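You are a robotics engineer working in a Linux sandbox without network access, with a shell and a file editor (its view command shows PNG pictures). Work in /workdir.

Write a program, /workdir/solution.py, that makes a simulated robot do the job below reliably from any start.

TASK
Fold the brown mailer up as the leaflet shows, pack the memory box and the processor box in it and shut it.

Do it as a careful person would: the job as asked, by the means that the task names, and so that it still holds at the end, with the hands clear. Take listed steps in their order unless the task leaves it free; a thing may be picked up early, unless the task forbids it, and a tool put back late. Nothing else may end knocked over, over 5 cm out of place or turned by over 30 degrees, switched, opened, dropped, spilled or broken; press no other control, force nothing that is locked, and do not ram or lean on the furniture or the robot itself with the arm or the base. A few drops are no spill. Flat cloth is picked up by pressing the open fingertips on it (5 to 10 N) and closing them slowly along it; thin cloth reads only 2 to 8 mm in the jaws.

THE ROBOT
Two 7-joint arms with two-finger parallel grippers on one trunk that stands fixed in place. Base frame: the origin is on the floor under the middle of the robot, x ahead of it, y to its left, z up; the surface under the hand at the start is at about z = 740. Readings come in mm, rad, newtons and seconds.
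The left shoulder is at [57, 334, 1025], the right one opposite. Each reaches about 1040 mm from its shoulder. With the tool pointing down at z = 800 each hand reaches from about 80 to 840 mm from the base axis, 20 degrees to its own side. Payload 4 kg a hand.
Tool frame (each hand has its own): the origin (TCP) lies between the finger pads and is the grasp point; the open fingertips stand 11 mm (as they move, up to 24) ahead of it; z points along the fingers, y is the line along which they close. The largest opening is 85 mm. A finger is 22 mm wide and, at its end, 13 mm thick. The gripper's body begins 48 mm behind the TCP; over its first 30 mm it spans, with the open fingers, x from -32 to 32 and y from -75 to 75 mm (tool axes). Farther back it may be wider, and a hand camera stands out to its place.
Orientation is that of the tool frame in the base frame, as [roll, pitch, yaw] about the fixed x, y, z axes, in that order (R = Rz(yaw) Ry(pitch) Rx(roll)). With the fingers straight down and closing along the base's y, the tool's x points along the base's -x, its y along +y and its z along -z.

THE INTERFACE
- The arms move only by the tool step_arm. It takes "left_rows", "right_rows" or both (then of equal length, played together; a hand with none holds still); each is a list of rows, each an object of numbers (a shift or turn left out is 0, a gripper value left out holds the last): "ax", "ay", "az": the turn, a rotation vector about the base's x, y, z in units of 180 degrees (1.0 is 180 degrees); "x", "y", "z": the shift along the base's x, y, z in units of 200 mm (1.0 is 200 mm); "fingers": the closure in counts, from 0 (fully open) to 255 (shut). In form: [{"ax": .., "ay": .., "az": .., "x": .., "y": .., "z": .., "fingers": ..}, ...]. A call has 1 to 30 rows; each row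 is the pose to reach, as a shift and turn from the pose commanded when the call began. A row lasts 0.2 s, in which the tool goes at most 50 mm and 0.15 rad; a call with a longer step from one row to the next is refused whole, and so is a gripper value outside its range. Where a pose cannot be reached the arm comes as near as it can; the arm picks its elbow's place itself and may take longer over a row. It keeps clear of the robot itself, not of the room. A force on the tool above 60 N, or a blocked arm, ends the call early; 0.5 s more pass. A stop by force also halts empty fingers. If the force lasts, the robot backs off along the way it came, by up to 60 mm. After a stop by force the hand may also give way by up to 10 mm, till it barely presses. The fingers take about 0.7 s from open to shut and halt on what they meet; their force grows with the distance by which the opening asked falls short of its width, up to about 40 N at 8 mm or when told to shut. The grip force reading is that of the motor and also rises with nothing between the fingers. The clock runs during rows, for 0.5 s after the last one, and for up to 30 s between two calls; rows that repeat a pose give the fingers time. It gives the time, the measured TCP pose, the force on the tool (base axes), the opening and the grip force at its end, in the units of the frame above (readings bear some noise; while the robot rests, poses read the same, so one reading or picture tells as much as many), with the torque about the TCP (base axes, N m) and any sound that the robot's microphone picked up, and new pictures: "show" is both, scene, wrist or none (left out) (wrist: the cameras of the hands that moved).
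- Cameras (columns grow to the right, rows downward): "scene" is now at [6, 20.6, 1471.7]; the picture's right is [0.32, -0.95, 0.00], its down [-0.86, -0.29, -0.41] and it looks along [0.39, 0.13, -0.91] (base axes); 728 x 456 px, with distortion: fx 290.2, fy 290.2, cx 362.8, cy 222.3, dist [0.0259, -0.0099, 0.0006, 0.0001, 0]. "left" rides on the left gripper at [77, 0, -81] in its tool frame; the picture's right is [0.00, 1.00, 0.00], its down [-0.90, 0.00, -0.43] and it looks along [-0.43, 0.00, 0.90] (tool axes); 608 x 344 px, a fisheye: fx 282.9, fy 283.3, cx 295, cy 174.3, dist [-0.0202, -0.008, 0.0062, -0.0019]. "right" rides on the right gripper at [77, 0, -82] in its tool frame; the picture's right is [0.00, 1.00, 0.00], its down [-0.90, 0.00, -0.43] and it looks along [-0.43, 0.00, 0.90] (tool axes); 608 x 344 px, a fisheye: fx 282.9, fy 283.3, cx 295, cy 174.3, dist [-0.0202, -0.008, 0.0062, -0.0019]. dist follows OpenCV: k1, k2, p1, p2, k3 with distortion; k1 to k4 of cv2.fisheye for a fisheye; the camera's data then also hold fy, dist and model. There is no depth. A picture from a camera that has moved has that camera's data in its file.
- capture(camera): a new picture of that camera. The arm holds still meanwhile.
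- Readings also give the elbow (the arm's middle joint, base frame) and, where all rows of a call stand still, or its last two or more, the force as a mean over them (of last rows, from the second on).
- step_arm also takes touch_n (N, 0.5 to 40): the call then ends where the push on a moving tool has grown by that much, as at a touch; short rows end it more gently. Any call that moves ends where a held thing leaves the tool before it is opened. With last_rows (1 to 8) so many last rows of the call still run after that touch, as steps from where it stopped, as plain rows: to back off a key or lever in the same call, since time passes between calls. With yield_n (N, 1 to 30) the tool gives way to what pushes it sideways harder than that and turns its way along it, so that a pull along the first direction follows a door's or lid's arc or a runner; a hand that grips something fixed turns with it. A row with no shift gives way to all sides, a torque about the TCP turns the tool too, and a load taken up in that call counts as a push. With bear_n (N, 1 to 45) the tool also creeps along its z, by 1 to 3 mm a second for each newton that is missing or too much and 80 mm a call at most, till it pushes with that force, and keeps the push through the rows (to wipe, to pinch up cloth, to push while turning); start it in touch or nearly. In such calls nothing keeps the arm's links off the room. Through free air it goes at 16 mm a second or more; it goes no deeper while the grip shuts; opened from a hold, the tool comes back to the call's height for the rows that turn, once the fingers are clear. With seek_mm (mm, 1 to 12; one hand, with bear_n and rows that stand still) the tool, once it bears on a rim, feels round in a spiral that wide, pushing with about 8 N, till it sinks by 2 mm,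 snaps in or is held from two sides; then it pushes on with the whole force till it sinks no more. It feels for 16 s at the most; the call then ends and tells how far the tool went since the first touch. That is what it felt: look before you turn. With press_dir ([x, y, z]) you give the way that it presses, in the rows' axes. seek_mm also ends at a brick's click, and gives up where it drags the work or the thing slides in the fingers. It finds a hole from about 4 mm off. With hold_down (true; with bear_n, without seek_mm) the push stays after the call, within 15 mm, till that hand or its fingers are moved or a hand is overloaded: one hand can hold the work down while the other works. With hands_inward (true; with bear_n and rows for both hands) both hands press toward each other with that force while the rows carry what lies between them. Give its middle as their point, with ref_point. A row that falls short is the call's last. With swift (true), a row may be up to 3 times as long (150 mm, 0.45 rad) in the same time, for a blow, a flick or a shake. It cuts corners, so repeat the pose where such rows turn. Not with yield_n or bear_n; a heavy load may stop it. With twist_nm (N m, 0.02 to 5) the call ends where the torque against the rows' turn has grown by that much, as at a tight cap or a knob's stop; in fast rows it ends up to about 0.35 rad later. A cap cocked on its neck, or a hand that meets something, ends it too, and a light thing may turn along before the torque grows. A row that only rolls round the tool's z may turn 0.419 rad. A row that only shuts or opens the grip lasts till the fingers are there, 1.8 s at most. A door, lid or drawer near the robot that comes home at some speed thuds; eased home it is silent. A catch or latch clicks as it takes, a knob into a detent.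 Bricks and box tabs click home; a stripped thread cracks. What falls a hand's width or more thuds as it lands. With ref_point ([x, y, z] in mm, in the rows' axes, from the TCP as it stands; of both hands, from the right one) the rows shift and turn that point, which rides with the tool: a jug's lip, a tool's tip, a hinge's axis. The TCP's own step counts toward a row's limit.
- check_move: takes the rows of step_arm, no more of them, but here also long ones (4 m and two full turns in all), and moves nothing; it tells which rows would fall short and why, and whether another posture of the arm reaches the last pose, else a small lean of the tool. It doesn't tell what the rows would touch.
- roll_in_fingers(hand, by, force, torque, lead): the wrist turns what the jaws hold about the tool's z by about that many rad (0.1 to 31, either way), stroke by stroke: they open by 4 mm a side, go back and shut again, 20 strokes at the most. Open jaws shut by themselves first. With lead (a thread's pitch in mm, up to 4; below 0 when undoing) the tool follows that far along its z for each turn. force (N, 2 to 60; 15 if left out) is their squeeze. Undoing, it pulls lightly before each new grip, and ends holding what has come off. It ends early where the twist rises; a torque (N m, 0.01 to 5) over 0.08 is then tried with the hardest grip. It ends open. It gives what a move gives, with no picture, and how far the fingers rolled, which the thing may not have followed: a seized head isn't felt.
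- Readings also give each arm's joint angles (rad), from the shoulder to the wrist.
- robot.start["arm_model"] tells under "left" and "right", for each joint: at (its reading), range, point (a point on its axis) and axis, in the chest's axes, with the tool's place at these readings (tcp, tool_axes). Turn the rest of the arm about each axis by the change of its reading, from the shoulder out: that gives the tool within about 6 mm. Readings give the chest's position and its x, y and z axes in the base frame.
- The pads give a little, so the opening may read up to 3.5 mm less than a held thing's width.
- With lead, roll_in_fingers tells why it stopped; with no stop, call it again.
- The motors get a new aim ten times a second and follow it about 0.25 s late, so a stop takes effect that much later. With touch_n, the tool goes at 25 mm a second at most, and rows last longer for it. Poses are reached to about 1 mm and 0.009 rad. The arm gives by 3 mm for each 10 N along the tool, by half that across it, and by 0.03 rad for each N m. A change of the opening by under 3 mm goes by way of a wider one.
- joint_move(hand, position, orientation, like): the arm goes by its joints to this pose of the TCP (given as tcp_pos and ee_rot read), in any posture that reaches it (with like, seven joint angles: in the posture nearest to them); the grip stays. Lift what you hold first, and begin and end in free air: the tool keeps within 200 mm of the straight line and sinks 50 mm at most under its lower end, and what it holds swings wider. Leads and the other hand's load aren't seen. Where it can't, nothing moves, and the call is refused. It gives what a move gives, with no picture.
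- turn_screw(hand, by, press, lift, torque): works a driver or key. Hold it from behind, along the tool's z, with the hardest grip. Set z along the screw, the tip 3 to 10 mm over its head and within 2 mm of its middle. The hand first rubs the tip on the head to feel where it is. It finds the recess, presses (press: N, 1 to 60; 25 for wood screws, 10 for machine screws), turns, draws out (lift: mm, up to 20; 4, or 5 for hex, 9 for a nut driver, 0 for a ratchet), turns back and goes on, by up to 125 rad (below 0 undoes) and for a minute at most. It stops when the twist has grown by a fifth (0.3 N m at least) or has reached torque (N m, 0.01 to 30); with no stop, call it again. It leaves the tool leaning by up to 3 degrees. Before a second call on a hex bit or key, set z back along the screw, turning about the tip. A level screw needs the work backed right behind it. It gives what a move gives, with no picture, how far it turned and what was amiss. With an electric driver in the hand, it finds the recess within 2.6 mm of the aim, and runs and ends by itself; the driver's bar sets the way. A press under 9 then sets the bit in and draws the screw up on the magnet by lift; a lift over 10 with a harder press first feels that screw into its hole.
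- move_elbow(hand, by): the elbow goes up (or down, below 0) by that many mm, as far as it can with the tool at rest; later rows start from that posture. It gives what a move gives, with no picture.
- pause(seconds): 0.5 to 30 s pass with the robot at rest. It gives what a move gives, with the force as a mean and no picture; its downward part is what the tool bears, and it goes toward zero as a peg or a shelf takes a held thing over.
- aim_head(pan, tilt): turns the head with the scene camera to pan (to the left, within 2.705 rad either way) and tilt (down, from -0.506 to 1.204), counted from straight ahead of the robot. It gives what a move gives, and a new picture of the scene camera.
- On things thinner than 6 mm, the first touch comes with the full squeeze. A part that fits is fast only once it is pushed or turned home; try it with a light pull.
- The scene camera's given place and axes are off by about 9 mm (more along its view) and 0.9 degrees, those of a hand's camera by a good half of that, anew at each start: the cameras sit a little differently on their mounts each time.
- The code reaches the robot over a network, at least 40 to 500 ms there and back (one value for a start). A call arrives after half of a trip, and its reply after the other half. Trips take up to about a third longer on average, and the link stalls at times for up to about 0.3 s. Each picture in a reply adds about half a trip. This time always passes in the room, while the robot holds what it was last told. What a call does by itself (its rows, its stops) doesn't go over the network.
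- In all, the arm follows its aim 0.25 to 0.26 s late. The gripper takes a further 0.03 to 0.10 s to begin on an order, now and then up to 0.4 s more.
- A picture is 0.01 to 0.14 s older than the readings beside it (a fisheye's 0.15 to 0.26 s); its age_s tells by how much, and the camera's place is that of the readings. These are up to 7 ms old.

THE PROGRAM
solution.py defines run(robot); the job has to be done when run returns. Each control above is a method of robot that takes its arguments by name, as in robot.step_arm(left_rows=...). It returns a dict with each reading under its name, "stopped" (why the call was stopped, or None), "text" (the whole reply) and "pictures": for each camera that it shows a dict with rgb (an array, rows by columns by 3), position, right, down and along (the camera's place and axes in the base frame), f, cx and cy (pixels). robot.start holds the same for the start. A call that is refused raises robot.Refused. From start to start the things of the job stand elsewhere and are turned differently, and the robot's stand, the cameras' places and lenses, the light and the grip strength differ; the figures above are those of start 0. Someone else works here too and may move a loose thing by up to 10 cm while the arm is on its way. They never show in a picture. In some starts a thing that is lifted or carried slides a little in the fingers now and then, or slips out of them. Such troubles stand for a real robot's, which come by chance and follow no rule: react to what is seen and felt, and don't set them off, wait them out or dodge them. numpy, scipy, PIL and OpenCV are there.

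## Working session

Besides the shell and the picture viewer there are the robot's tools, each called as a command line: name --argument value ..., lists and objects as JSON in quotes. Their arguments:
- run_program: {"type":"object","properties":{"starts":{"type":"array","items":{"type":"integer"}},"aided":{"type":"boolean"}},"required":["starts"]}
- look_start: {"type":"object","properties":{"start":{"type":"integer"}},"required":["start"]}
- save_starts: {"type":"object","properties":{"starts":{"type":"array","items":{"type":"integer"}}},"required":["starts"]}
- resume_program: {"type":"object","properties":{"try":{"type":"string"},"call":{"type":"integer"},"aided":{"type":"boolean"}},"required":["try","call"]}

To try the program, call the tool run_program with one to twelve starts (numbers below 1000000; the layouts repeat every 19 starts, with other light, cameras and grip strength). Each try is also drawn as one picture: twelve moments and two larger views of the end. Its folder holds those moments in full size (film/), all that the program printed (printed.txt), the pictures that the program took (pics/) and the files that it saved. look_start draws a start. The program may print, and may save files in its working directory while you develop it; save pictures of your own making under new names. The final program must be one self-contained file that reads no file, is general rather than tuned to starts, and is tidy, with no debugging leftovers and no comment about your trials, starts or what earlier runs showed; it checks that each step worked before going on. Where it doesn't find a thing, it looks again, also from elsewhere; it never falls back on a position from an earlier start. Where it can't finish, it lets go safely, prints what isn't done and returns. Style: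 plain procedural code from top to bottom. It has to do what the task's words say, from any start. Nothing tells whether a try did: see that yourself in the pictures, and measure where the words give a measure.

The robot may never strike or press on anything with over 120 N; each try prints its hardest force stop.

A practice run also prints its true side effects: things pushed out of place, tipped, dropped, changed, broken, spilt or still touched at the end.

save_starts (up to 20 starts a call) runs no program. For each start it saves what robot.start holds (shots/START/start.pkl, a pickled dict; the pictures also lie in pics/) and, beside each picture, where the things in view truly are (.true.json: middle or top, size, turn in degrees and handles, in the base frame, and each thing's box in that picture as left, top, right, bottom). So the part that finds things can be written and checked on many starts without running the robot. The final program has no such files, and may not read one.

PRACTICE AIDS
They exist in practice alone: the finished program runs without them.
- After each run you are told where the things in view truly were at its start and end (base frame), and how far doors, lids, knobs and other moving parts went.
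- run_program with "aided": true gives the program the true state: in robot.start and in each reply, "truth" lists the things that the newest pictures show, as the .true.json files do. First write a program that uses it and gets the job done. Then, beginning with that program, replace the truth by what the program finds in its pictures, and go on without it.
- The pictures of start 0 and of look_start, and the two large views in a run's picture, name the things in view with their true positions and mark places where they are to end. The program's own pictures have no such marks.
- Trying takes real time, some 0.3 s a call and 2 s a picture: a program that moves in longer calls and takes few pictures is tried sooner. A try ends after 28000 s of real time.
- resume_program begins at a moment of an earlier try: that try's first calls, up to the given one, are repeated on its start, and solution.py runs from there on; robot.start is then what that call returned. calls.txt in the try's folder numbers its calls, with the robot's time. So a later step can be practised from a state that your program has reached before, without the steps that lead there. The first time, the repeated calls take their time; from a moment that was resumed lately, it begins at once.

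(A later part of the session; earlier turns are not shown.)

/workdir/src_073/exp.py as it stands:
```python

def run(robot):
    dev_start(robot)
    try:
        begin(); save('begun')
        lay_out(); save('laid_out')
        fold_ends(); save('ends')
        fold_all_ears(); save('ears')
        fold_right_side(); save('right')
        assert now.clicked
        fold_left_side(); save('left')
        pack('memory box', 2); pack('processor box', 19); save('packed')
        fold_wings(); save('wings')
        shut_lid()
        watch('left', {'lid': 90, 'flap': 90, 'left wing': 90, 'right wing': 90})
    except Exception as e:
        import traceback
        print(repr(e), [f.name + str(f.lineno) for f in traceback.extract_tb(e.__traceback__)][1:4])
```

```bash
cd /workdir; ls; wc -l src/*; cat dev/b.sh; cat src/exp.py; cat src/shim.py
```

```text
__pycache__
dev
pics
runs
shots
solution.py
src
src_073
start0
tmp
  303 src/1_motion.py
  267 src/2_see.py
  185 src/3_boxes.py
  332 src/4_fold.py
  123 src/5_close.py
   58 src/6_run.py
    1 src/exp.py
  108 src/shim.py
 1377 total
#!/bin/bash
# b.sh [experiment file]: builds the dev solution
cd /workdir/src && cat [0-9]_*.py shim.py ${1:-exp.py} > ../solution.py && python3 -m py_compile ../solution.py
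DEVARGS = {}


# ================================================================ dev shim
import pickle, glob, os, time, sys
np.set_printoptions(precision=1, suppress=True, linewidth=200)
DEV = SimpleNamespace(n=0, T={}, log=None, aided=False, robot=None, shots=0)
SHORT = {'front wall': 'F', 'back wall': 'B', 'lid': 'Lid', 'tuck flap': 'Tk'}
for _s in ('left', 'right'):
    for _k, _v in {'front ear': 'fe', 'back ear': 'be', 'outer wall': 'ow', 'wall top': 'wt', 'inner wall': 'iw', 'lid wing': 'wg'}.items():
        SHORT[_s + ' ' + _k] = _s[0].upper() + _v


def log(*a):
    print(*a, file=DEV.log, flush=True)


def truth_line(r):
    T = {t['name']: t for t in r.get('truth') or []}
    DEV.T.update(T); DEV.fresh = {**getattr(DEV, 'last', {}), **T}; DEV.last = T
    m = T.get('brown mailer')
    s = '(%.0f,%.0f,%.0f|%.0f,%d)' % (*m['centre'], m['yaw'], m['tilt']) if m else ''
    return s + ' ' + ' '.join('%s=%.0f' % (v, T['brown mailer ' + k]['now']) for k, v in SHORT.items()
                              if 'brown mailer ' + k in T and abs(T['brown mailer ' + k]['now']) > 2.5)


class Proxy:
    def __init__(self, robot):
        self.r = robot; self.start = robot.start; self.Refused = robot.Refused

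    def __getattr__(self, name):
        def call(**kw):
            r = getattr(self.r, name)(**kw); DEV.n += 1
            keep = ' | '.join(l for l in r['text'].split('\n') if not l.startswith(('time:', 'left_', 'right_', 'chest', 'head pan', 'left joints', 'right joints', 'stops so far')))
            keep = keep.replace("the force on the tool changed by as much as was asked; the commanded pose now lies on the row's line, as far along as the tool got", 'TOUCH')
            s = '[%d] %s %s' % (DEV.n, r.get('time', ''), name)
            if 'left_tcp_pos' in r:
                for h in HANDS:
                    if h + '_rows' in kw or kw.get('hand') == h or name == 'pause':
                        R = Rotation.from_euler('xyz', r[h + '_ee_rot']).as_matrix()
                        s += ' %s tip%s F%s g%.0f' % (h[0].upper(), to_mailer(vec(*r[h + '_tcp_pos']) + R @ TIP), vec(*r[h + '_contact_force']) @ yawed(now.place[2]), r[h + '_finger_gap'])
                with open('joints.txt', 'a') as f:
                    print(DEV.n, *[x for h in HANDS for x in list(r[h + '_tcp_pos']) + list(r[h + '_ee_rot']) + list(r[h + '_joint angles']) + list(r[h + '_elbow'])], file=f)
            if r.get('pictures'):
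                s += ' TRUE ' + truth_line(r)
                DEV.shots += 1
                pickle.dump(dict(pictures=r['pictures'], truth=r.get('truth'), reply={k: v for k, v in now.reply.items() if k not in ('pictures', 'truth')}, place=now.place, n=DEV.n, angles=dict(getattr(now, 'angles', {})), mounts=getattr(now, 'mounts', None), table=now.table), open('shot_%03d.pkl' % DEV.n, 'wb'))
            log(s, keep)
            return r
        return call


def mark(tag, *more):
    s = ''
    if DEV.aided and (tag in DEV.cams or DEV.cams.get('*')) and tag not in ('box', 'spot', 'spots', 'blank', 'target', 'table', 'inside', 'gripped'):
        for cam in (DEV.cams or {}).get(tag, (DEV.cams or {}).get('*', ['scene'])):
            s += ' ' + truth_line(now.robot.capture(camera=cam))
    f = ' '.join('%s%s' % (h[0].upper(), force(h)) for h in HANDS if length(force(h)) > 2.5)
    if tag == 'blank' and DEV.aided: s = '%s true%s' % (now.place, truth_line(dict(truth=list(DEV.last.values()))))
    log('## [%d]' % DEV.n, tag, *more, f, s)


def save(stage):
    pickle.dump({k: v for k, v in vars(now).items() if k not in ('robot', 'reply')}, open('state_%s.pkl' % stage, 'wb'))
    log('## STAGE', stage, 'call', DEV.n, 'time', now.reply.get('time'))


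def dev_start(robot, resume=None, n=0, cams=None):
    DEV.log = open('log.txt', 'w'); DEV.aided = 'truth' in robot.start; DEV.cams = {'*': ['scene']} if cams is None else cams; DEV.n = n
    truth_line(robot.start)
    now.robot = Proxy(robot); now.reply = robot.start; now.clicked = False; now.holding = set()
    now.place = vec(0, 0, 0); now.table = 740.0
    if resume:
        vars(now).update(pickle.load(open('/workdir/runs/%s_start%s/state_%s.pkl' % (resume[0], os.getcwd().split('start')[-1].split('_')[0], resume[1]), 'rb')))
        if 'left_tcp_pos' not in now.reply:
            wait(0.5)
    else:
        now.aim = {}
        for h in HANDS:
            trust_readings(h)



KEYS = {'front': 'F', 'back': 'B', 'lid': 'Lid', 'flap': 'Tk'}
for _s in HANDS:
    for _k, _v in {'front ear': 'fe', 'back ear': 'be', 'outer': 'ow', 'top': 'wt', 'inner': 'iw', 'wing': 'wg'}.items():
        KEYS[_s + ' ' + _k] = _s[0].upper() + _v
INV = {v: 'brown mailer ' + k for k, v in SHORT.items()}


def seen(tag, agreement, expected, *more):
    s = ''
    if DEV.aided:
        m = DEV.T['brown mailer']; e = now.place - (*m['centre'][:2], m['yaw']); e[2] = wrap(e[2]); s = 'err(%.0f,%.0f,%.0f)' % tuple(e)
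    for k, v in KEYS.items():
        t = DEV.fresh.get(INV[v], {}).get('now', now.angles[k]) if DEV.aided else now.angles[k]
        if k in expected or abs(t - now.angles[k]) > 7:
            s += ' %s=%.0f/%.0f' % (v, now.angles[k], t)
    log('## [%d] SEEN' % DEV.n, tag, '%.2f' % agreement, '(%.0f,%.0f,%.0f)' % tuple(now.place), s, *more)


def true_box(name):
    t = DEV.T.get(name)
    return 'true(%.0f,%.0f,%.0f|%.0f,%d)' % (*t['centre'], t['yaw'] % 180, t['tilt']) if t else ''


def dev_jobs(robot, jobs):
    dev_start(robot, **DEVARGS)
    return jobs[int(DEVARGS['resume'][1]) + 1:] if 'resume' in DEVARGS else jobs
```

```bash
cd /workdir; cat src/1_motion.py src/2_see.py
```

```text
"""Folds the brown mailer, packs the memory box and the processor box into it and shuts it.

Places on the mailer are given as (u, v, w) in mm: u along its length, v from the middle of the
floor toward the lid, w up from the table. The blank is first turned so that u points to the
robot's right and v away from the robot. Angles are in degrees.
"""
import re
from contextlib import suppress
from types import SimpleNamespace

import cv2
import numpy as np
from scipy.spatial import KDTree
from scipy.spatial.transform import Rotation

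HANDS = ('left', 'right')
SIDE = {'left': -1, 'right': 1}
OTHER = {'left': 'right', 'right': 'left'}
U, V, UP = np.eye(3)

# Points of the shut fingertip in the tool frame: its middle, its edge on the camera's side, its other edge.
TIP = np.array([0, 0, 23.9])
NOSE = np.array([11, 0, 23.9])
HEEL = np.array([-11, 0, 23.9])
SHUT = 255

HEAD = -0.1, 1.08      # pan and tilt for a view of the whole table
PIVOT = 41 * V         # the middle of the flat blank
SWEEP = 228            # how far the blank reaches from there

now = SimpleNamespace()


class Trouble(Exception):
    """A step did not work."""


def expect(condition, otherwise):
    if not condition:
        raise Trouble(otherwise)


# ---------------------------------------------------------------- geometry

def vec(*values):
    return np.array(values, float)


def sin(angle):
    return np.sin(np.radians(angle))


def cos(angle):
    return np.cos(np.radians(angle))


def length(v):
    return float(np.linalg.norm(v))


def wrap(angle, period=360):
    return (angle + period / 2) % period - period / 2


def turn(rotvec):
    return Rotation.from_rotvec(rotvec).as_matrix()


def turn_between(a, b):
    return Rotation.from_matrix(b @ a.T).as_rotvec()


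def yawed(angle):
    return turn(UP * np.radians(angle))


def axes(along, camera):
    """Tool axes with the fingers along one direction and the camera toward another."""
    z = along / length(along)
    x = camera - z * (camera @ z)
    x = x / length(x)
    return np.c_[x, np.cross(z, x), z]


def leaning(lean_u, lean_v, camera):
    """Tool axes with the wrist leaning over from the upright toward u and v."""
    lean = np.hypot(lean_u, lean_v)
    return axes(-vec(lean_u, lean_v, 0) * sin(lean) / max(lean, 1e-9) - UP * cos(lean), camera)


def outward(hand, lean, lean_v=0):
    """Tool axes leaning to the hand's own side, with the camera toward the other side."""
    return leaning(SIDE[hand] * lean, lean_v, -SIDE[hand] * U)


def closure(gap):
    return float(np.interp(gap, [0, 20, 46.7, 55.2, 65.1, 75.1, 85.3], [245, 195, 111, 90, 60, 30, 0]))


def tip_reach(gap):
    return float(np.interp(gap, [0, 20, 36, 57, 70, 85], [23.9, 23.2, 21.5, 18.2, 15.3, 10.8]))


def to_base(points, place=None):
    x, y, yaw = now.place if place is None else place
    return np.asarray(points, float) @ yawed(yaw).T + vec(x, y, now.table)


def to_mailer(points, place=None):
    x, y, yaw = now.place if place is None else place
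    return (np.asarray(points, float) - vec(x, y, now.table)) @ yawed(yaw)


def at(point, tool, corner=TIP, fingers=None, place=None):
    """The waypoint that puts a point of the tool on a place, with both place and axes in the mailer's frame."""
    tool = yawed((now.place if place is None else place)[2]) @ tool
    return to_base(point, place) - tool @ corner, tool, fingers


def wrist(hand, waypoint):
    """From the shoulder to the wrist."""
    return waypoint[0] - 310 * waypoint[1][:, 2] - vec(57, -334 * SIDE[hand], 1025)


# ---------------------------------------------------------------- moving

def pose(hand):
    return vec(*now.reply[hand + '_tcp_pos']), Rotation.from_euler('xyz', now.reply[hand + '_ee_rot']).as_matrix()


def force(hand):
    """The force on the tool in the mailer's axes."""
    return vec(*now.reply[hand + '_contact_force']) @ yawed(now.place[2])


def gap(hand):
    return now.reply[hand + '_finger_gap']


def fingertip(hand, corner=TIP):
    position, tool = pose(hand)
    return to_mailer(position + tool @ corner)


def tilt_and_heading(hand, tool):
    """Splits tool axes into a tilt and a heading that keeps the wrist away from its stop."""
    axis = np.cross(-UP, tool[:, 2])
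    tilt = axis / max(length(axis), 1e-9) * np.arctan2(length(axis), -tool[2, 2])
    x = turn(tilt).T @ tool[:, 0]
    middle = 55 * SIDE[hand]
    return tilt, wrap(np.degrees(np.arctan2(x[1], x[0])) - middle) + middle


def between(hand, start, end, step):
    """Poses from one waypoint to the next, at most step mm and one row's turn apart."""
    shift, whole = end[0] - start[0], turn_between(start[1], end[1])
    (tilt0, heading0), (tilt1, heading1) = tilt_and_heading(hand, start[1]), tilt_and_heading(hand, end[1])
    count = int(max(length(shift) / step, length(whole) / 0.14)) + 1
    while True:
        parts = np.linspace(0, 1, count + 1)
        if length(whole) > 0.3:
            tools = [turn(tilt0 + (tilt1 - tilt0) * t) @ yawed(heading0 + (heading1 - heading0) * t) @ axes(-UP, U)
                     for t in parts]
        else:
            tools = [turn(whole * t) @ start[1] for t in parts]
        if max(length(turn_between(a, b)) for a, b in zip(tools, tools[1:])) < 0.145:
            return [(start[0] + shift * t, tool, end[2]) for t, tool in zip(parts[1:], tools[1:])]
        count += 1


def route(hand, waypoints, step=45):
    path = [now.aim[hand]]
    for waypoint in waypoints:
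        path += between(hand, path[-1], waypoint, step)
    return path[1:]


def as_row(start, waypoint):
    values = np.r_[(waypoint[0] - start[0]) / 200, turn_between(start[1], waypoint[1]) / np.pi]
    row = dict(zip(('x', 'y', 'z', 'ax', 'ay', 'az'), map(float, values)))
    if waypoint[2] is not None:
        row['fingers'] = float(waypoint[2])
    return row


def trust_readings(hand):
    now.aim[hand] = pose(hand) + (None,)


def play(paths, **options):
    """Runs one list of poses per hand, a pose to a row. Returns why it was stopped, or None."""
    total = max(len(path) for path in paths.values())
    paths = {hand: path + path[-1:] * (total - len(path)) for hand, path in paths.items()}
    done = 0
    while done < total:
        count = min(30, total - done)
        for hand, path in paths.items():
            count = next((k for k in range(count) if length(turn_between(now.aim[hand][1], path[done + k][1])) > 2.8), count)
        rows = {hand + '_rows': [as_row(now.aim[hand], waypoint) for waypoint in path[done:done + count]]
                for hand, path in paths.items()}
        now.reply = now.robot.step_arm(**rows, **options)
        done += count
        now.clicked = now.clicked or 'click' in now.reply['text']
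        fell_short = 'out of reach' in now.reply['text'] or 'kept clear' in now.reply['text']
        for hand in HANDS:
            if now.reply['stopped'] or (hand in paths and (fell_short or 'bear_n' in options)):
                trust_readings(hand)
            elif hand in paths:
                now.aim[hand] = paths[hand][done - 1][:2] + (None,)
        if fell_short:
            raise Trouble('an arm could not reach its place')
        if now.reply['stopped'] and 'left the tool' in now.reply['stopped']:
            done += int(re.search(r'in row (\d+)', now.reply['text'])[1]) - 1 - count
        elif now.reply['stopped']:
            return now.reply['stopped']
    for hand, path in paths.items():
        if total > 1 and length(path[-1][0] - path[-2][0]) < 2 and length(force(hand)) < 1.8 and not options:
            (aim, aim_tool, _), (position, tool) = now.aim[hand], pose(hand)
            now.aim[hand] = aim + 0.7 * (position - aim), turn(0.5 * turn_between(aim_tool, tool)) @ aim_tool, None
    return None


def move(hand, waypoints, step=10, rest=2, **options):
    path = route(hand, waypoints, step)
    stopped = play({hand: path + path[-1:] * rest}, **options)
    if stopped and 'touch_n' not in options:
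        raise Trouble('the %s hand was stopped: %s' % (hand, stopped))
    return stopped


def shifted(hand, shift, fingers=None):
    """The present aim, shifted along the mailer's axes."""
    position, tool, _ = now.aim[hand]
    return position + yawed(now.place[2]) @ shift, tool, fingers


def raised(waypoint, by):
    return waypoint[0] + UP * by, waypoint[1], waypoint[2]


def grip(hand, fingers, rows=1):
    return play({hand: [shifted(hand, vec(0, 0, 0), fingers)] * rows})


def wait(seconds):
    now.reply = now.robot.pause(seconds=seconds)


def over(hand, waypoint, height):
    """The way up to a height, across, and gently down to a waypoint."""
    level = max(now.table + height + TIP[2], waypoint[0][2] + 12)
    start = now.aim[hand]
    for passed in between(hand, start, waypoint, 20):
        arm = wrist(hand, passed)
        if length(arm[:2]) < 275:
            level = max(level, passed[0][2] - arm[2] + np.sqrt(275 ** 2 - length(arm[:2]) ** 2))
    stops = [raised(start, level - start[0][2])] if start[0][2] < level - 5 else []
    stops += [raised(waypoint, level - waypoint[0][2]), raised(waypoint, 12)]
    return route(hand, stops) + [raised(waypoint, by) for by in (5, 1.5, 0)]


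def come_down(hand, waypoint, height=90):
    let_up(hand)
    expect(not play({hand: over(hand, waypoint, height)}), 'the %s hand met something on its way' % hand)


def hold(hand, point, lean, newtons, height=90):
    """Presses the fingertip's lower edge on a place and leaves it pressing."""
    come_down(hand, at(vec(*point) + 4 * UP, outward(hand, lean), HEEL, SHUT), height)
    now.holding.add(hand)
    play({hand: [now.aim[hand]] * 7}, bear_n=newtons, hold_down=True, press_dir=[0, 0, -1])
    expect(force(hand)[2] > 0.6 * newtons, 'the %s hand could not hold the mailer down' % hand)


def let_up(hand, by=55):
    """Ends a hold, if the hand has one."""
    if hand in now.holding:
        now.holding.remove(hand)
        play({hand: [raised(now.aim[hand], by * part) for part in (0.3, 0.6, 0.85, 0.96, 1, 1)]})
        trust_readings(hand)


def let_go():
    """Sets down or releases what the hands hold, and lifts them clear."""
    for hand in sorted(HANDS, key=lambda name: name in now.holding):
        let_up(hand)
        trust_readings(hand)
        if gap(hand) > 1 and now.reply[hand + '_grip_force'] > 8:
            if gap(hand) > 35 and pose(hand)[1][2, 2] < -0.95:
                move(hand, [shifted(hand, -UP * (fingertip(hand)[2] - 2))], 5, 0, touch_n=4)
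            grip(hand, closure(max(gap(hand) + 14, 36)))
        back = -40 * pose(hand)[1][:, 2] @ yawed(now.place[2])
        play({hand: route(hand, [shifted(hand, back), shifted(hand, back + UP * max(150 - fingertip(hand)[2] - back[2], 0))], 20)})


def stand_by(hand):
    """Takes a hand that is in free air out to its side, into a posture that is good for the work."""
    position, tool = vec(340, -430 * SIDE[hand], 1000), axes(-UP, V * SIDE[hand])
    now.reply = now.robot.joint_move(hand=hand, position=position.tolist(),
                                     orientation=Rotation.from_matrix(tool).as_euler('xyz').tolist(),
                                     like=[-1.0, 0.06, -0.7, 1.97, 0.05, 1.12, 1.85])
    now.aim[hand] = position, tool, None
    trust_readings(hand)


# ---------------------------------------------------------------- the mailer's model

def mirrored(half):
    return half + [(-u, v) for u, v in half[::-1]]


def panels():
    """For each panel: the panel it hangs on, a point of its crease, the way from there into it, its outline."""
    table = {
        'floor': (None, None, None, mirrored([(85.7, -51.1), (85.7, 51.1)])),
        'front': ('floor', -51.1 * V, -V, mirrored([(0, -96.5), (7, -99), (12, -106.7), (83.3, -106.7), (83.3, -51.1)])),
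        'back': ('floor', 51.1 * V, V, mirrored([(83.3, 51.1), (83.3, 107.1)])),
        'lid': ('back', 107.1 * V, V, mirrored([(77.5, 107.1), (77.5, 206.7)])),
        'flap': ('lid', 206.7 * V, V, mirrored([(74, 206.7), (74, 238), (69, 250), (56, 258)])),
    }
    for hand, side in SIDE.items():
        ear = [(83.3, 53), (128, 53), (131, 57), (131, 89), (107, 103.7), (83.3, 105.3)]
        for name, parent, crease, outline in (
                ('front ear', 'front', 83.3, [(u, -v) for u, v in ear]),
                ('back ear', 'back', 83.3, ear),
                ('outer', 'floor', 85.7, [(85.7, -51.1), (141.7, -51.1), (141.7, 51.1), (85.7, 51.1)]),
                ('top', hand + ' outer', 141.7, [(141.7, -49), (146.6, -49), (146.6, 49), (141.7, 49)]),
                ('inner', hand + ' top', 146.6, [(146.6, -48.5), (201.5, -45.5), (201.5, 45.5), (146.6, 48.5)]),
                ('wing', 'lid', 77.5, [(77.5, 108), (95, 114.5), (112, 130), (126, 151), (126, 186), (77.5, 202.5)])):
            table[hand + ' ' + name] = parent, side * crease * U, side * U, [(side * u, v) for u, v in outline]
    return table


def rim_of(outline):
    """Points all round an outline, and the outward direction at each."""
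    corners = np.c_[outline, np.zeros(len(outline))]
    sides = np.roll(corners, -1, 0) - corners
    sense = np.sign(np.cross(corners, sides)[:, 2].sum())
    points, outwards = [], []
    for corner, side in zip(corners, sides):
        count = int(length(side) / 5) + 1 if length(side) else 0
        points += [corner + side * (k + 0.5) / count for k in range(count)]
        outwards += [sense * np.cross(side, UP) / length(side) for _ in range(count)]
    return np.array(points), np.array(outwards)


PANELS = panels()
RIMS = {name: rim_of(panel[3]) for name, panel in PANELS.items()}
CREASES = [name for name in PANELS if name != 'floor']
RIM_ENDS = np.cumsum([len(points) for points, _ in RIMS.values()])[:-1]


def model(place, angles):
    """The rim points of all panels in the base frame, with their outward directions and their panels' normals."""
    frames = {'floor': (yawed(place[2]), to_base(UP, place))}
    for name in CREASES:
        parent, crease, way, _ = PANELS[name]
        frame, origin = frames[parent]
        folded = frame @ turn(np.cross(way, UP) * np.radians(angles[name]))
        frames[name] = folded, origin + (frame - folded) @ crease
    parts = [(points @ frames[name][0].T + frames[name][1], outwards @ frames[name][0].T,
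              np.tile(frames[name][0][:, 2], (len(points), 1))) for name, (points, outwards) in RIMS.items()]
    return [np.concatenate(part) for part in zip(*parts)]


# ---------------------------------------------------------------- pictures

def project(picture, points, mounts=None):
    """Pixels of points, allowing for how the camera sits on its mount."""
    mount = (mounts or now.mounts)[picture['camera']]
    frame = np.c_[picture['right'], picture['down'], picture['along']]
    seen = ((points - picture['position']) @ frame - mount[:3]) @ turn(np.radians(mount[3:]))
    x, y, z, k = seen[..., 0], seen[..., 1], seen[..., 2], picture['dist']
    if picture['model'] == 'fisheye':
        radius = np.hypot(x, y) + 1e-9
        angle = np.minimum(np.arctan2(radius, z), 1.6)
        scale = angle * np.polyval([k[3], k[2], k[1], k[0], 1], angle ** 2) / radius
        x, y = x * scale, y * scale
    else:
        x, y = np.clip([x, y] / np.maximum(z, 1), -1.6, 1.6)
        square = x * x + y * y
        scale = np.polyval([k[4], k[1], k[0], 1], square)
        x, y = (x * scale + 2 * k[2] * x * y + k[3] * (square + 2 * x * x),
                y * scale + 2 * k[3] * x * y + k[2] * (square + 2 * y * y))
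    return np.stack([picture['cx'] + picture['f'] * x, picture['cy'] + picture['fy'] * y], -1)


def sample(image, pixels, outside=0.0):
    pixels = pixels.astype(np.float32)
    return cv2.remap(image, pixels[..., 0], pixels[..., 1], cv2.INTER_LINEAR, borderValue=outside)


def grid(corner, far_corner, cell, z):
    """Points of a level grid, with x along its rows and y along its columns."""
    x, y = np.meshgrid(*(np.arange(a, b, cell) for a, b in zip(corner, far_corner)), indexing='ij')
    return np.stack([x, y, np.full(x.shape, z)], -1)


def take(camera):
    """A new picture with maps of its colours, all measured against the table's own colour.

    warmth is 0 on the table and 1 on the card; sure is 1 on card, -1 on the table and 0 on other things."""
    picture = dict(now.robot.capture(camera=camera)['pictures'][camera], camera=camera)
    red, green, blue = cv2.split(np.log(cv2.GaussianBlur(picture['rgb'].astype(np.float32), (0, 0), 0.7) + 6))
    warmth, violet, light = 2 * (red - blue), (red + blue) / 2 - green, (red + green + blue) / 3
    pixels = project(picture, grid((330, -370), (620, 350), 5, now.table))
    levels = np.array([sample(cv2.blur(image, (5, 5)), pixels).ravel() for image in (warmth, violet, light)])
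    levels = levels[:, levels[2] > max(np.percentile(levels[2], 90) - 1, 3)]
    levels = levels[:, np.abs(levels[0] - np.percentile(levels[0], 12)) < 0.1]
    warmth, violet, light = warmth - np.median(levels[0]), violet - np.median(levels[1]), light - np.percentile(levels[2], 70)
    lit = light > -1.2
    picture['orange'] = np.float32(lit & (warmth > 1.42) & (violet < 0.16) & (violet > 0.04 - 0.14 * warmth))
    picture['purple'] = np.float32(lit & (violet > 0.15) & (warmth < 0.2))
    card = lit & (warmth > 0.6) & (warmth < 1.42) & (violet < 0)
    table = lit & (np.abs(warmth) < 0.2) & (np.abs(violet) < 0.07) & (light < 0.25)
    picture.update(warmth=warmth, light=light, sure=np.float32(card) - table)
    return picture


def outline_mask(picture, points):
    mask = np.zeros(picture['sure'].shape, np.float32)
    for polygon in np.split(project(picture, points), RIM_ENDS):
        cv2.fillPoly(mask, [np.int32(polygon * 8)], 1, shift=3)
    return mask


def best_match(evidence, cells, outlines, yaws, rim):
    """Where outlines cover most evidence and leave least in a rim round them: x, y, yaw and a score up to 1."""
    cell = cells[1, 0, 0] - cells[0, 0, 0]
    half = int((max(length(corner) for outline in outlines for corner in outline) + rim) / cell) + 1
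    padded = np.pad(np.float32(evidence), half)
    best = (0, 0, 0, -np.inf)
    for yaw in yaws:
        shape = np.zeros((2 * half + 1,) * 2, np.float32)
        for outline in outlines:
            cv2.fillPoly(shape, [np.int32((outline @ yawed(yaw)[:2, :2].T / cell + half)[:, ::-1] * 8)], 1, shift=3)
        grown = cv2.dilate(shape, cv2.getStructuringElement(cv2.MORPH_ELLIPSE, (2 * int(rim / cell) + 1,) * 2))
        _, score, _, (j, i) = cv2.minMaxLoc(cv2.matchTemplate(padded, (2 * shape - grown) / grown.sum(), cv2.TM_CCORR))
        if score > best[3]:
            best = (*cells[i, j, :2], yaw, score)
    return best


# ---------------------------------------------------------------- fitting the model

MOUNT_SPREAD = {'scene': [9, 9, 14, 0.9, 0.9, 0.9], 'left': [5, 5, 8, 0.5, 0.5, 0.5], 'right': [5, 5, 8, 0.5, 0.5, 0.5]}


def edges_in(picture, span):
    """Looks up to span pixels across the model's outline for the card's edge.

    Returns the rim points that found it, their side of the card, the pixels found, the directions across,
    and how many rim points the picture contradicts."""
    points, outwards, normals = model(now.place, now.angles)
    pixels = project(picture, points)
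    along = project(picture, points + np.cross(outwards, normals)) - pixels
    across = along[:, ::-1] * (1, -1) / (np.linalg.norm(along, axis=1)[:, None] + 1e-9)
    across *= np.sign(((project(picture, points + outwards) - pixels) * across).sum(1))[:, None]
    sides = np.sign(((project(picture, points + normals) - pixels) * across).sum(1))[:, None]
    pixels = project(picture, points + sides * normals)
    lines = pixels[:, None] + across[:, None] * np.arange(-span - 3, span + 4)[:, None]
    covered = sample(outline_mask(picture, points), lines, 1)
    free = covered[:, span + 5:span + 7].max(1) < 0.3
    warmth, sure = np.clip(sample(picture['warmth'], lines), 0, 1), sample(picture['sure'], lines)
    count = 2 * span + 1
    drop = (sure[:, 1:count + 1] - sure[:, 5:count + 5] + sure[:, :count] - sure[:, 6:]) / 4
    step = (warmth[:, 2:count + 2] - warmth[:, 4:count + 4]) * (drop > 0.6)
    rows, best = np.arange(len(points)), np.argmax(step * (1 - 0.4 * np.linspace(-1, 1, count) ** 2), 1)
    window = warmth[rows[:, None], best[:, None] + np.arange(7)]
    inner, outer = window[:, :2].mean(1), window[:, 5:].mean(1)
    offset = best - span - 1.5 + (window[:, 2:5].sum(1) - 3 * outer) / np.maximum(inner - outer, 0.3)
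    found = free & (step[rows, best] > 0.25)
    against = free & ((sure[:, span + 6] > 0.7) | ((sure[:, span] < -0.7) & (covered[:, span - 1] > 0.9)))
    return np.flatnonzero(found), sides[found], (pixels + across * offset[:, None])[found], across[found], against.sum()


def fit(pictures, creases=(), cameras=(), spans=(8, 5, 3, 3)):
    """Fits the mailer's place, and the angles and camera mounts named, to the card's edges in pictures.

    Returns the share of the outline that agrees with them."""
    start = np.r_[now.place, [now.angles[name] for name in creases], np.ravel([now.mounts[name] for name in cameras])]
    spread = np.r_[20, 20, 10, np.full(len(creases), 4), np.ravel([MOUNT_SPREAD[name] for name in cameras])]
    values = np.zeros(len(start))

    def unpack(change):
        place, angles, mounts = np.split(start + change * spread, [3, 3 + len(creases)])
        return (place, {**now.angles, **dict(zip(creases, angles))},
                {**now.mounts, **dict(zip(cameras, mounts.reshape(-1, 6)))})

    def misfit(change):
        place, angles, mounts = unpack(change)
        points, _, normals = model(place, angles)
        return np.concatenate([((project(picture, points[rim] + sides * normals[rim], mounts) - pixels) * across).sum(1)
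                               for picture, (rim, sides, pixels, across, _) in zip(pictures, edges)])

    for span in spans:
        edges = [edges_in(picture, span) for picture in pictures]
        errors = misfit(values)
        slopes = np.array([(misfit(values + step) - errors) / 0.01 for step in 0.01 * np.eye(len(values))]).T
        change = np.zeros(len(values))
        for width in (span, span / 2, span / 4, span / 4):
            weighted = slopes.T * 0.3 / (1 + ((errors + slopes @ change) / width) ** 2)
            change = -np.linalg.solve(weighted @ slopes + np.eye(len(values)), weighted @ errors + values)
        values += change
        now.place, now.angles, now.mounts = unpack(values)
    agreeing = (np.abs(misfit(values)) < 1.5).sum()
    return agreeing / (agreeing + sum(edge[4] for edge in edges) + 10)


def cover(pictures, place, angles):
    """How many pixels of card the model covers, less those of the table."""
    points = model(place, angles)[0]
    return sum((outline_mask(picture, points) * picture['sure']).sum() for picture in pictures)


def find_blank():
    """Finds the flat blank anywhere on the table. Returns the picture."""
    cells = grid((120, -560), (840, 440), 5, now.table + 2)
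    outlines = [vec(*panel[3]) for panel in PANELS.values()]
    for pan, tilt in (None, None), (0.1, 0.95), (-0.35, 0.95), HEAD:
        if pan is not None:
            now.robot.aim_head(pan=pan, tilt=tilt)
        picture = take('scene')
        *place, score = best_match(sample(picture['sure'], project(picture, cells)), cells, outlines, range(-180, 180, 3), 25)
        now.place = vec(*place)
        if score > 0.35 and fit([picture]) > 0.7:
            mark('blank', '%.2f' % score)  #dev
            return picture
    raise Trouble('the flat mailer was not found')


def look(hand, expected=None):
    """Measures the mailer's place and angles anew, given the angles that the last step should have left."""
    expected = expected or {}
    for _ in range(3):
        pictures = [take(hand), take('scene')]
        now.angles.update(expected)
        for name in 2 * list(expected):
            now.angles[name] = max(expected[name] + np.arange(-150, 70, 5.0), key=lambda angle: -1e9 if angle < -30 else
                                   cover(pictures, now.place, {**now.angles, name: angle}) - 6 * abs(angle - expected[name]))
        agreement = fit(pictures, [name for name in CREASES if abs(now.angles[name]) > 3 or name in expected])
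        seen(hand, agreement, expected)  #dev
        if agreement > 0.6:
            return
        now.angles.update(expected)
        for reach, turned in (110, 30), (36, 15), (12, 6):
            now.place = max((now.place + (x * reach, y * reach, yaw * turned)
                             for x in np.linspace(-1, 1, 7) for y in np.linspace(-1, 1, 7) for yaw in np.linspace(-1, 1, 5)),
                            key=lambda place: cover(pictures, place, now.angles))
    raise Trouble('the mailer does not look as it should')


def calibrate():
    """Finds how the cameras sit on their mounts, from pictures of the flat blank taken from several sides."""
    middle = np.r_[np.clip(to_base(PIVOT)[:2], (370, -190), (500, -40)), -90]
    for _ in range(3):
        pictures = [find_blank()]
        for hand, side in SIDE.items():
            for point, tool in (((side * 110, 0, 200), outward(hand, 30)), ((side * 60, -20, 170), leaning(side * 12, -10, -V)),
                                ((side * 150, -56, 130), outward(hand, 42))):
                come_down(hand, at(point, tool, TIP, SHUT, middle), 100)
                pictures.append(take(hand))
            move(hand, [at((side * 330, -56, 170), outward(hand, 30), TIP, SHUT, middle)], 45, 0)
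        pictures.append(take('scene'))
        agreement = fit(pictures, cameras=list(MOUNT_SPREAD), spans=(24, 16, 10, 6, 4, 3, 3))
        seen('calibrated', agreement, {}, now.mounts)  #dev
        if agreement > 0.85:
            return
        now.mounts = {camera: np.zeros(6) for camera in MOUNT_SPREAD}
    raise Trouble('the cameras do not agree on where the mailer lies')
```

```bash
cd /workdir; cat src/3_boxes.py src/6_run.py src/5_close.py
```

```text
# ---------------------------------------------------------------- the boxes

BOXES = {'memory box': ('orange', 98, 44), 'processor box': ('purple', 54, 54)}
BOX_HEIGHT = 17


def box_in(picture, name, cells):
    """The place of a box's top on a grid, or None."""
    colour, long, wide = BOXES[name]
    pixels, cell = project(picture, cells), cells[1, 0, 0] - cells[0, 0, 0]
    folded = outline_mask(picture, model(now.place, now.angles)[0]) * (now.angles['back'] > 45)
    coloured = np.uint8(sample(picture[colour] - folded, pixels) > 0.5)
    near = cv2.dilate(coloured, np.ones((2 * int(18 / cell) + 1,) * 2))
    coloured = cv2.morphologyEx(coloured, cv2.MORPH_CLOSE, np.ones((2 * int(7 / cell) + 1,) * 2))
    plain = sample(np.abs(picture['sure']) + picture['orange'] + picture['purple'], pixels)
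    evidence = np.where(coloured, 1, np.where(near, 0.3 - 1.3 * plain, -1))
    outline = vec((-1, -1), (1, -1), (1, 1), (-1, 1)) * (long / 2, wide / 2)
    *place, score = best_match(evidence, cells, [outline], range(0, 90 if long == wide else 180, 2), 8)
    mark('box', name, vec(*place), '%.2f' % score, true_box(name))  #dev
    return vec(*place) if score > 0.4 else None


def find_box(name):
    """Finds a box anywhere on the table."""
    cells = grid((170, -480), (800, 480), 3, now.table + BOX_HEIGHT)
    place = box_in(take('scene'), name, cells)
    if place is None:
        for hand in HANDS:
            if pose(hand)[0][2] > now.table + 100:
                stand_by(hand)
        place = box_in(take('scene'), name, cells)
    if place is None:
        for x, y in (420, 200), (540, 180), (420, 20):
            come_down('left', at((0, 0, 250), leaning(0, 0, U), TIP, 0, (x, y, -90)), 250)
            place = box_in(take('left'), name, cells)
            if place is not None:
                break
        stand_by('left')
    if place is None:
        raise Trouble('the %s was not found' % name)
    return place


def box_tool(name, place):
    """The heading for gripping a box that leaves the fingers most room."""
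    _, long, wide = BOXES[name]
    headings = [wrap(place[2] + by + 70) - 70 for by in range(0, 360, 90 if long == wide else 180)]

    def room(heading):
        fingers = to_base([(0, wide / 2 + 18, 0), (0, -wide / 2 - 18, 0)], (*place[:2], heading))
        return min([40] + [length(np.maximum(np.abs(to_mailer(finger, other)[:2]) - vec(*BOXES[key][1:]) / 2, 0))
                           for key, other in now.boxes.items() if key != name for finger in fingers])

    return max(headings, key=lambda heading: room(heading) - 0.1 * abs(heading + 70))


def at_box(place, w, fingers=None, back=0):
    return at((-back, 0, w), leaning(0, 0, U), TIP, fingers, place)


def grip_height(name):
    return 8 - TIP[2] + tip_reach(BOXES[name][2])


def holds_box(name):
    return abs(gap('left') + 1.5 - BOXES[name][2]) < 4.5


def pick_up(name):
    """Grips a box near its top with the left hand and lifts it. Returns where it lay, with the hand's heading."""
    wide = BOXES[name][2]
    place = now.boxes[name]
    for _ in range(6):
        view = np.r_[place[:2], box_tool(name, place)]
        come_down('left', at_box(view, 105, closure(wide + 22), 35), 105)
        place = box_in(take('left'), name, grid(view[:2] - 150, view[:2] + 150, 1.5, now.table + BOX_HEIGHT + 1))
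        if place is None:
            place = find_box(name)
            continue
        if length(place[:2] - view[:2]) > 25:
            continue
        place[2] = view[2] + wrap(place[2] - view[2], 90)
        come_down('left', at_box(place, 24, closure(wide + 22)), 60)
        if not move('left', [at_box(place, grip_height(name))], 5, touch_n=5):
            grip('left', SHUT)
            mark('gripped', gap('left'))  #dev
            if holds_box(name):
                play({'left': route('left', [at_box(place, 14), at_box(place, 45)], 12)})
                if holds_box(name):
                    return place
            grip('left', closure(wide + 22))
        move('left', [at_box(place, 60)], 20, 0)
    raise Trouble('the %s could not be picked up' % name)


def off_the_way(points, target):
    """How far points lie from all that the blank passes over as it slides to the target and turns there."""
    middle, rim = to_base(PIVOT, target), model(now.place, now.angles)[0]
    passed = np.concatenate([rim + (middle - to_base(PIVOT)) * t for t in np.linspace(0, 1, 12)])
    return np.minimum(np.linalg.norm(points - middle, axis=-1) - SWEEP, KDTree(passed).query(points)[0])


def in_the_way(name, target):
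    _, long, wide = BOXES[name]
    corners = to_base([(u * long / 2, v * wide / 2, 0) for u in (-1, 0, 1) for v in (-1, 0, 1)], now.boxes[name])
    return off_the_way(corners, target).min() < 15


def free_spot(picture, name, target):
    """A clear place on the table that the blank will not pass over."""
    cells = grid((now.back - 410, -100), (now.back + 30, 520), 4, now.table)
    pixels = project(picture, cells)
    free = cv2.medianBlur(np.uint8((sample(picture['sure'], pixels) < -0.3) & (sample(picture['light'], pixels) > -0.7)), 3)
    free[np.linalg.norm(cells[..., :2] - now.boxes[name][:2], axis=-1) < length(BOXES[name][1:]) / 2 + 12] = 1
    free[[0, -1]] = free[:, [0, -1]] = 0
    room = np.minimum(4 * cv2.distanceTransform(free, cv2.DIST_L2, 5), off_the_way(cells, target))
    merit = np.minimum(room, 80) - 0.03 * np.linalg.norm(cells[..., :2] - now.boxes[name][:2], axis=-1)
    best = np.unravel_index(np.argmax(merit), merit.shape)
    mark('spot', cells[best], room[best])  #dev
    if room[best] < 50:
        raise Trouble('there is no room to set the %s aside' % name)
    return cells[best][:2]


def clear_the_way(target):
    """Sets aside the boxes that lie on the blank or where it has to go."""
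    for _ in range(6):
        now.boxes = {name: find_box(name) for name in BOXES}
        picture = find_blank()
        names = [name for name in BOXES if in_the_way(name, target)]
        if not names:
            return
        name = max(names, key=lambda key: now.boxes[key][0])
        spot = free_spot(picture, name, target)
        place = np.r_[spot, pick_up(name)[2]]
        low = grip_height(name)
        play({'left': over('left', at_box(place, low + 6), 45)})
        if holds_box(name):
            move('left', [at_box(place, low - 4)], 3, 0, touch_n=3)
        grip('left', closure(BOXES[name][2] + 16))
        move('left', [at_box(place, 30), at_box(place, 150)], 30, 0)
        stand_by('left')
    raise Trouble('the boxes could not be set aside')


def inside(name):
    """Whether the left hand's camera sees the memory box's white label or the processor box's colour in the mailer."""
    come_down('left', at((-75, -18, 110), outward('left', 10), fingers=0), 100)
    look('left')
    picture = take('left')
    sign = picture['purple'] if name == 'processor box' else np.float32(picture['warmth'] < 0.6)
    area = 4 * sample(sign, project(picture, to_base(grid((-70, -44), (70, 44), 2, 2 + BOX_HEIGHT)))).sum()
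    mark('inside', name, area, true_box(name))  #dev
    return area > 400


def pack(name, floor):
    """Lays a box in the middle of the mailer, on what is at a height there."""
    def spot(u, v, w):
        return at((u, v, w), leaning(0, 0, U))

    hold_for_side('left')
    low = floor + grip_height(name)
    for _ in range(5):
        if inside(name):
            return
        move('left', [spot(-250, -20, 105)], 45, 0)
        now.boxes[name] = find_box(name)
        pick_up(name)
        come_down('left', spot(-190, -20, 70), 45)
        if not holds_box(name):
            continue
        move('left', [spot(-180, -20, 95), spot(-120, -20, 95), spot(-10, -20, 85)], 35)
        if holds_box(name):
            move('left', [spot(-10, -17, 58), spot(-10, -2, low + 22), spot(-10, 0, low + 14)], 7)
            for above in (10, 6, 3, 0, -3):
                if force('left')[2] > 4:
                    break
                move('left', [spot(-10, 0, low + above)], rest=1)
            mark('lowered', fingertip('left'))  #dev
            grip('left', closure(BOXES[name][2] + 6))
            move('left', [spot(-10, 0, low + 22), spot(-10, -14, 65), spot(-10, -22, 100)], 10, 0)
    expect(inside(name), 'the %s did not get into the mailer' % name)


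# ---------------------------------------------------------------- the job

def persist(step, *arguments):
    """Runs a step. When it does not work, frees both hands, looks again and starts it anew."""
    for _ in range(3):
        try:
            return step(*arguments)
        except (Trouble, now.robot.Refused):
            mark('TROUBLE', sys.exc_info()[1])  #dev
            let_go()
            if step in (get_ready, lay_out):
                for hand in HANDS:
                    stand_by(hand)
            else:
                watch('left')
    return step(*arguments)


def get_ready():
    for hand in HANDS:
        stand_by(hand)
    now.robot.aim_head(pan=HEAD[0], tilt=HEAD[1])
    find_blank()
    feel_table()
    stand_by('right')
    calibrate()


def run(robot):
    now.robot, now.reply, now.aim, now.holding, now.clicked = robot, robot.start, {}, set(), False
    now.table, now.place, now.angles = 740.0, vec(0, 0, 0), dict.fromkeys(CREASES, 0.0)
    now.mounts = {camera: np.zeros(6) for camera in MOUNT_SPREAD}
    for hand in HANDS:
        trust_readings(hand)
    jobs = [
        ('laying the blank out', [(get_ready,), (lay_out,)]),
        ('the front and back walls', [(raise_front_wall,), (raise_flap,), (fold_back_wall,), (make_room,), (fold_front_wall,)]),
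        ('the ears', [(fold_ears, 'left'), (fold_ears, 'right')]),
        ('the side walls', [(step, hand) for hand in ('right', 'left') for step in (raise_inner_wall, fold_side_wall)]),
        ('packing the memory box', [(pack, 'memory box', 2)]),
        ('packing the processor box', [(pack, 'processor box', 2 + BOX_HEIGHT)]),
        ('the wings and the flap', [(fold_right_wing_and_flap,), (fold_left_wing,)]),
        ('shutting the lid', [(shut_lid,)]),
    ]
    jobs = dev_jobs(robot, jobs)  #dev
    try:
        while jobs:
            for step in jobs[0][1]:
                persist(*step)
            save(str(8 - len(jobs)))  #dev
            jobs.pop(0)
        print('The mailer is folded, packed and shut.')
    except (Trouble, robot.Refused) as trouble:
        print('Stopped: %s. Not done: %s.' % (trouble, ', '.join(name for name, _ in jobs)))
        with suppress(Trouble, robot.Refused):
            let_go()


# ---------------------------------------------------------------- the lid

LID_HINGE, LID_UP, LID_IN = vec(0, 56, 56.8), vec(0, cos(85), sin(85)), vec(0, -sin(85), cos(85))


def on_lid(u, up, inward=0):
    return LID_HINGE + u * U + up * LID_UP + inward * LID_IN


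def from_side(hand, up=LID_UP, lean=75):
    """Tool axes that reach in from the hand's own side, with the jaws astride a panel that rises along up."""
    return axes(-SIDE[hand] * sin(lean) * U - cos(lean) * up, up)


def crimp_wing(hand):
    """Sweeps a wing over with the front finger and squeezes it against the lid."""
    def spot(out, inward):
        return at(on_lid(SIDE[hand] * (77.5 + out), 60, inward - 18), from_side(hand), vec(0, 0, 21.5), closure(36))

    move(hand, [spot(80, -22), spot(30, -22)], 30, 0)
    move(hand, [spot(*p) for p in ((28, -8), (24, 6), (14, 18), (0, 22), (-14, 21), (-28, 19))], 9)
    play({hand: [shifted(hand, vec(0, 0, 0), closure(width)) for width in (28, 20, 14, 12, 12, 12)]})
    mark('crimped')  #dev
    grip(hand, closure(36), 3)
    move(hand, [spot(0, 21), spot(60, 19)], 15, 0)


def bend_flap():
    tool = axes(-LID_UP, -U)
    move('right', [at(on_lid(130, 165, -30), from_side('right'), fingers=SHUT), at(on_lid(10, 172, -52), tool),
                   at(on_lid(10, 130, -46), tool)], 40, 0)
    move('right', [at(on_lid(10, 99.6 + up, inward), tool) for up, inward in ((30, -5), (24, 10), (12, 22), (2, 26), (-5, 25))])
    mark('flap over')  #dev
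    move('right', [at(on_lid(10, 120, 20), tool), at(on_lid(10, 160, 10), tool), at(on_lid(150, 160, 30), outward('right', 42))], 25, 0)


def at_flap_edge(u, above=0, fingers=None):
    along, normal = LID_UP * cos(55) + LID_IN * sin(55), LID_IN * cos(55) - LID_UP * sin(55)
    return at(on_lid(u, 99.6) + 33 * along - above * normal, from_side('right', along, 88), fingers=fingers)


def fold_right_wing_and_flap():
    """The left hand steadies the lid meanwhile."""
    watch('left')
    tool = from_side('left')
    move('left', [at(on_lid(-167, 50), tool, fingers=closure(40)), at(on_lid(-132, 45), tool), at(on_lid(-63.5, 30), tool)], 25)
    grip('left', SHUT)
    expect(gap('left') > 1, 'the lid could not be gripped')
    now.angles.update(back=86, lid=-1)
    watch('right')
    if now.angles['right wing'] < 75:
        move('right', [at((170, 80, 200), from_side('right'))], 40, 0)
        crimp_wing('right')
    if now.angles['flap'] < 35:
        bend_flap()
    watch('right', {'right wing': 90, 'flap': 50})
    expect(now.angles['right wing'] > 70 and now.angles['flap'] > 30, 'the right wing and the flap did not stay folded')


def fold_left_wing():
    """The right hand steadies the flap meanwhile."""
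    move('right', [at_flap_edge(150, 0, closure(40)), at_flap_edge(110), at_flap_edge(52)], 30)
    grip('right', SHUT)
    mark('flap pinched', gap('right'))  #dev
    expect(gap('right') > 1, 'the flap could not be gripped')
    if gap('left') > 1 and gap('left') < 10:
        grip('left', closure(36))
        move('left', [at(on_lid(-147, 50), from_side('left'))], 25, 0)
    watch('left')
    move('left', [at(on_lid(-160, 60, -20), from_side('left'))], 40, 0)
    crimp_wing('left')
    grip('right', closure(40))
    move('right', [at_flap_edge(120)], 25, 0)
    watch('left', {'left wing': 90, 'flap': 50, 'lid': 3})
    expect(now.angles['left wing'] > 70, 'the left wing did not stay folded')


def slope(angle):
    """The direction toward the front at an angle above the level."""
    return vec(0, -cos(angle), sin(angle))


def astride(point, toward, width, lean=55):
    """The left jaws, coming from the side, with one fingertip at a point and the other at a distance from it."""
    tool = axes(sin(lean) * U - cos(lean) * vec(0, toward[2], -toward[1]), U)
    return at(point + toward * width / 2, tool, vec(-11, 0, tip_reach(width)), closure(width))


def at_lid_corner(lid, flap, u=-25, off=0):
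    """One fingertip on the lid and one on the flap, so that the jaws set the angle between them."""
    corner = vec(u, 53, 57) + 99.6 * slope(lid)
    on_top = corner - 37 * slope(lid) + slope(lid + 90)
    across = corner + 28 * slope(lid - flap) + slope(lid - flap + 90) - on_top
    toward = across / length(across)
    return astride(on_top + off * slope(lid + 70), toward, length(across), np.interp(lid, [55, 92], [55, 72]))


def shut_lid():
    """Brings the lid down with the flap bent in far enough to pass the front wall, and presses it home."""
    come_down('right', at((150, -36, 100), outward('right', 80), HEEL, SHUT), 100)
    hold('right', (80, -36, 57), 80, 25, 70)
    look('left')
    rise = 180 - now.angles['back'] - now.angles['lid']
    way = [(lid, flap) for lid, flap in ((102, 40), (92, 42), (84, 46), (75, 52), (68, 62), (61, 75), (54, 88), (47, 98),
                                         (40, 104), (33, 105), (27, 105), (21, 104)) if lid < max(rise + 22, 22)]
    move('left', [at_lid_corner(*way[0], -150, 12), at_lid_corner(*way[0], off=12)], 25, 0)
    move('left', [at_lid_corner(*pair) for pair in way])
    mark('lid down')  #dev
    let_up('right', 25)
    move('right', [shifted('right', vec(80, 0, 10)), shifted('right', vec(230, 0, 90))], 45, 0)
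    move('left', [astride(vec(-15, 53, 57) + reach * slope(lid) + slope(lid + 90), slope(toward), width)
                  for lid, reach, toward, width in ((20, 62.6, -18, 48), (18, 62.6, -5, 56), (16, 64, 10, 60), (10, 68, 12, 50),
                                                    (4, 74, 12, 40))], 7)
    move('left', [shifted('left', -20 * UP)], 2, 0, touch_n=8)
    mark('lid pressed')  #dev
    wait(5)
    move('left', [shifted('left', 60 * UP)], 8, 0)
    aside('left', 160, 110, 65)
    now.angles['flap'] = 90
    look('left', {'front': 88, 'back': 90, 'lid': 90})
    expect(now.angles['back'] + now.angles['lid'] > 173, 'the lid did not stay shut')
```

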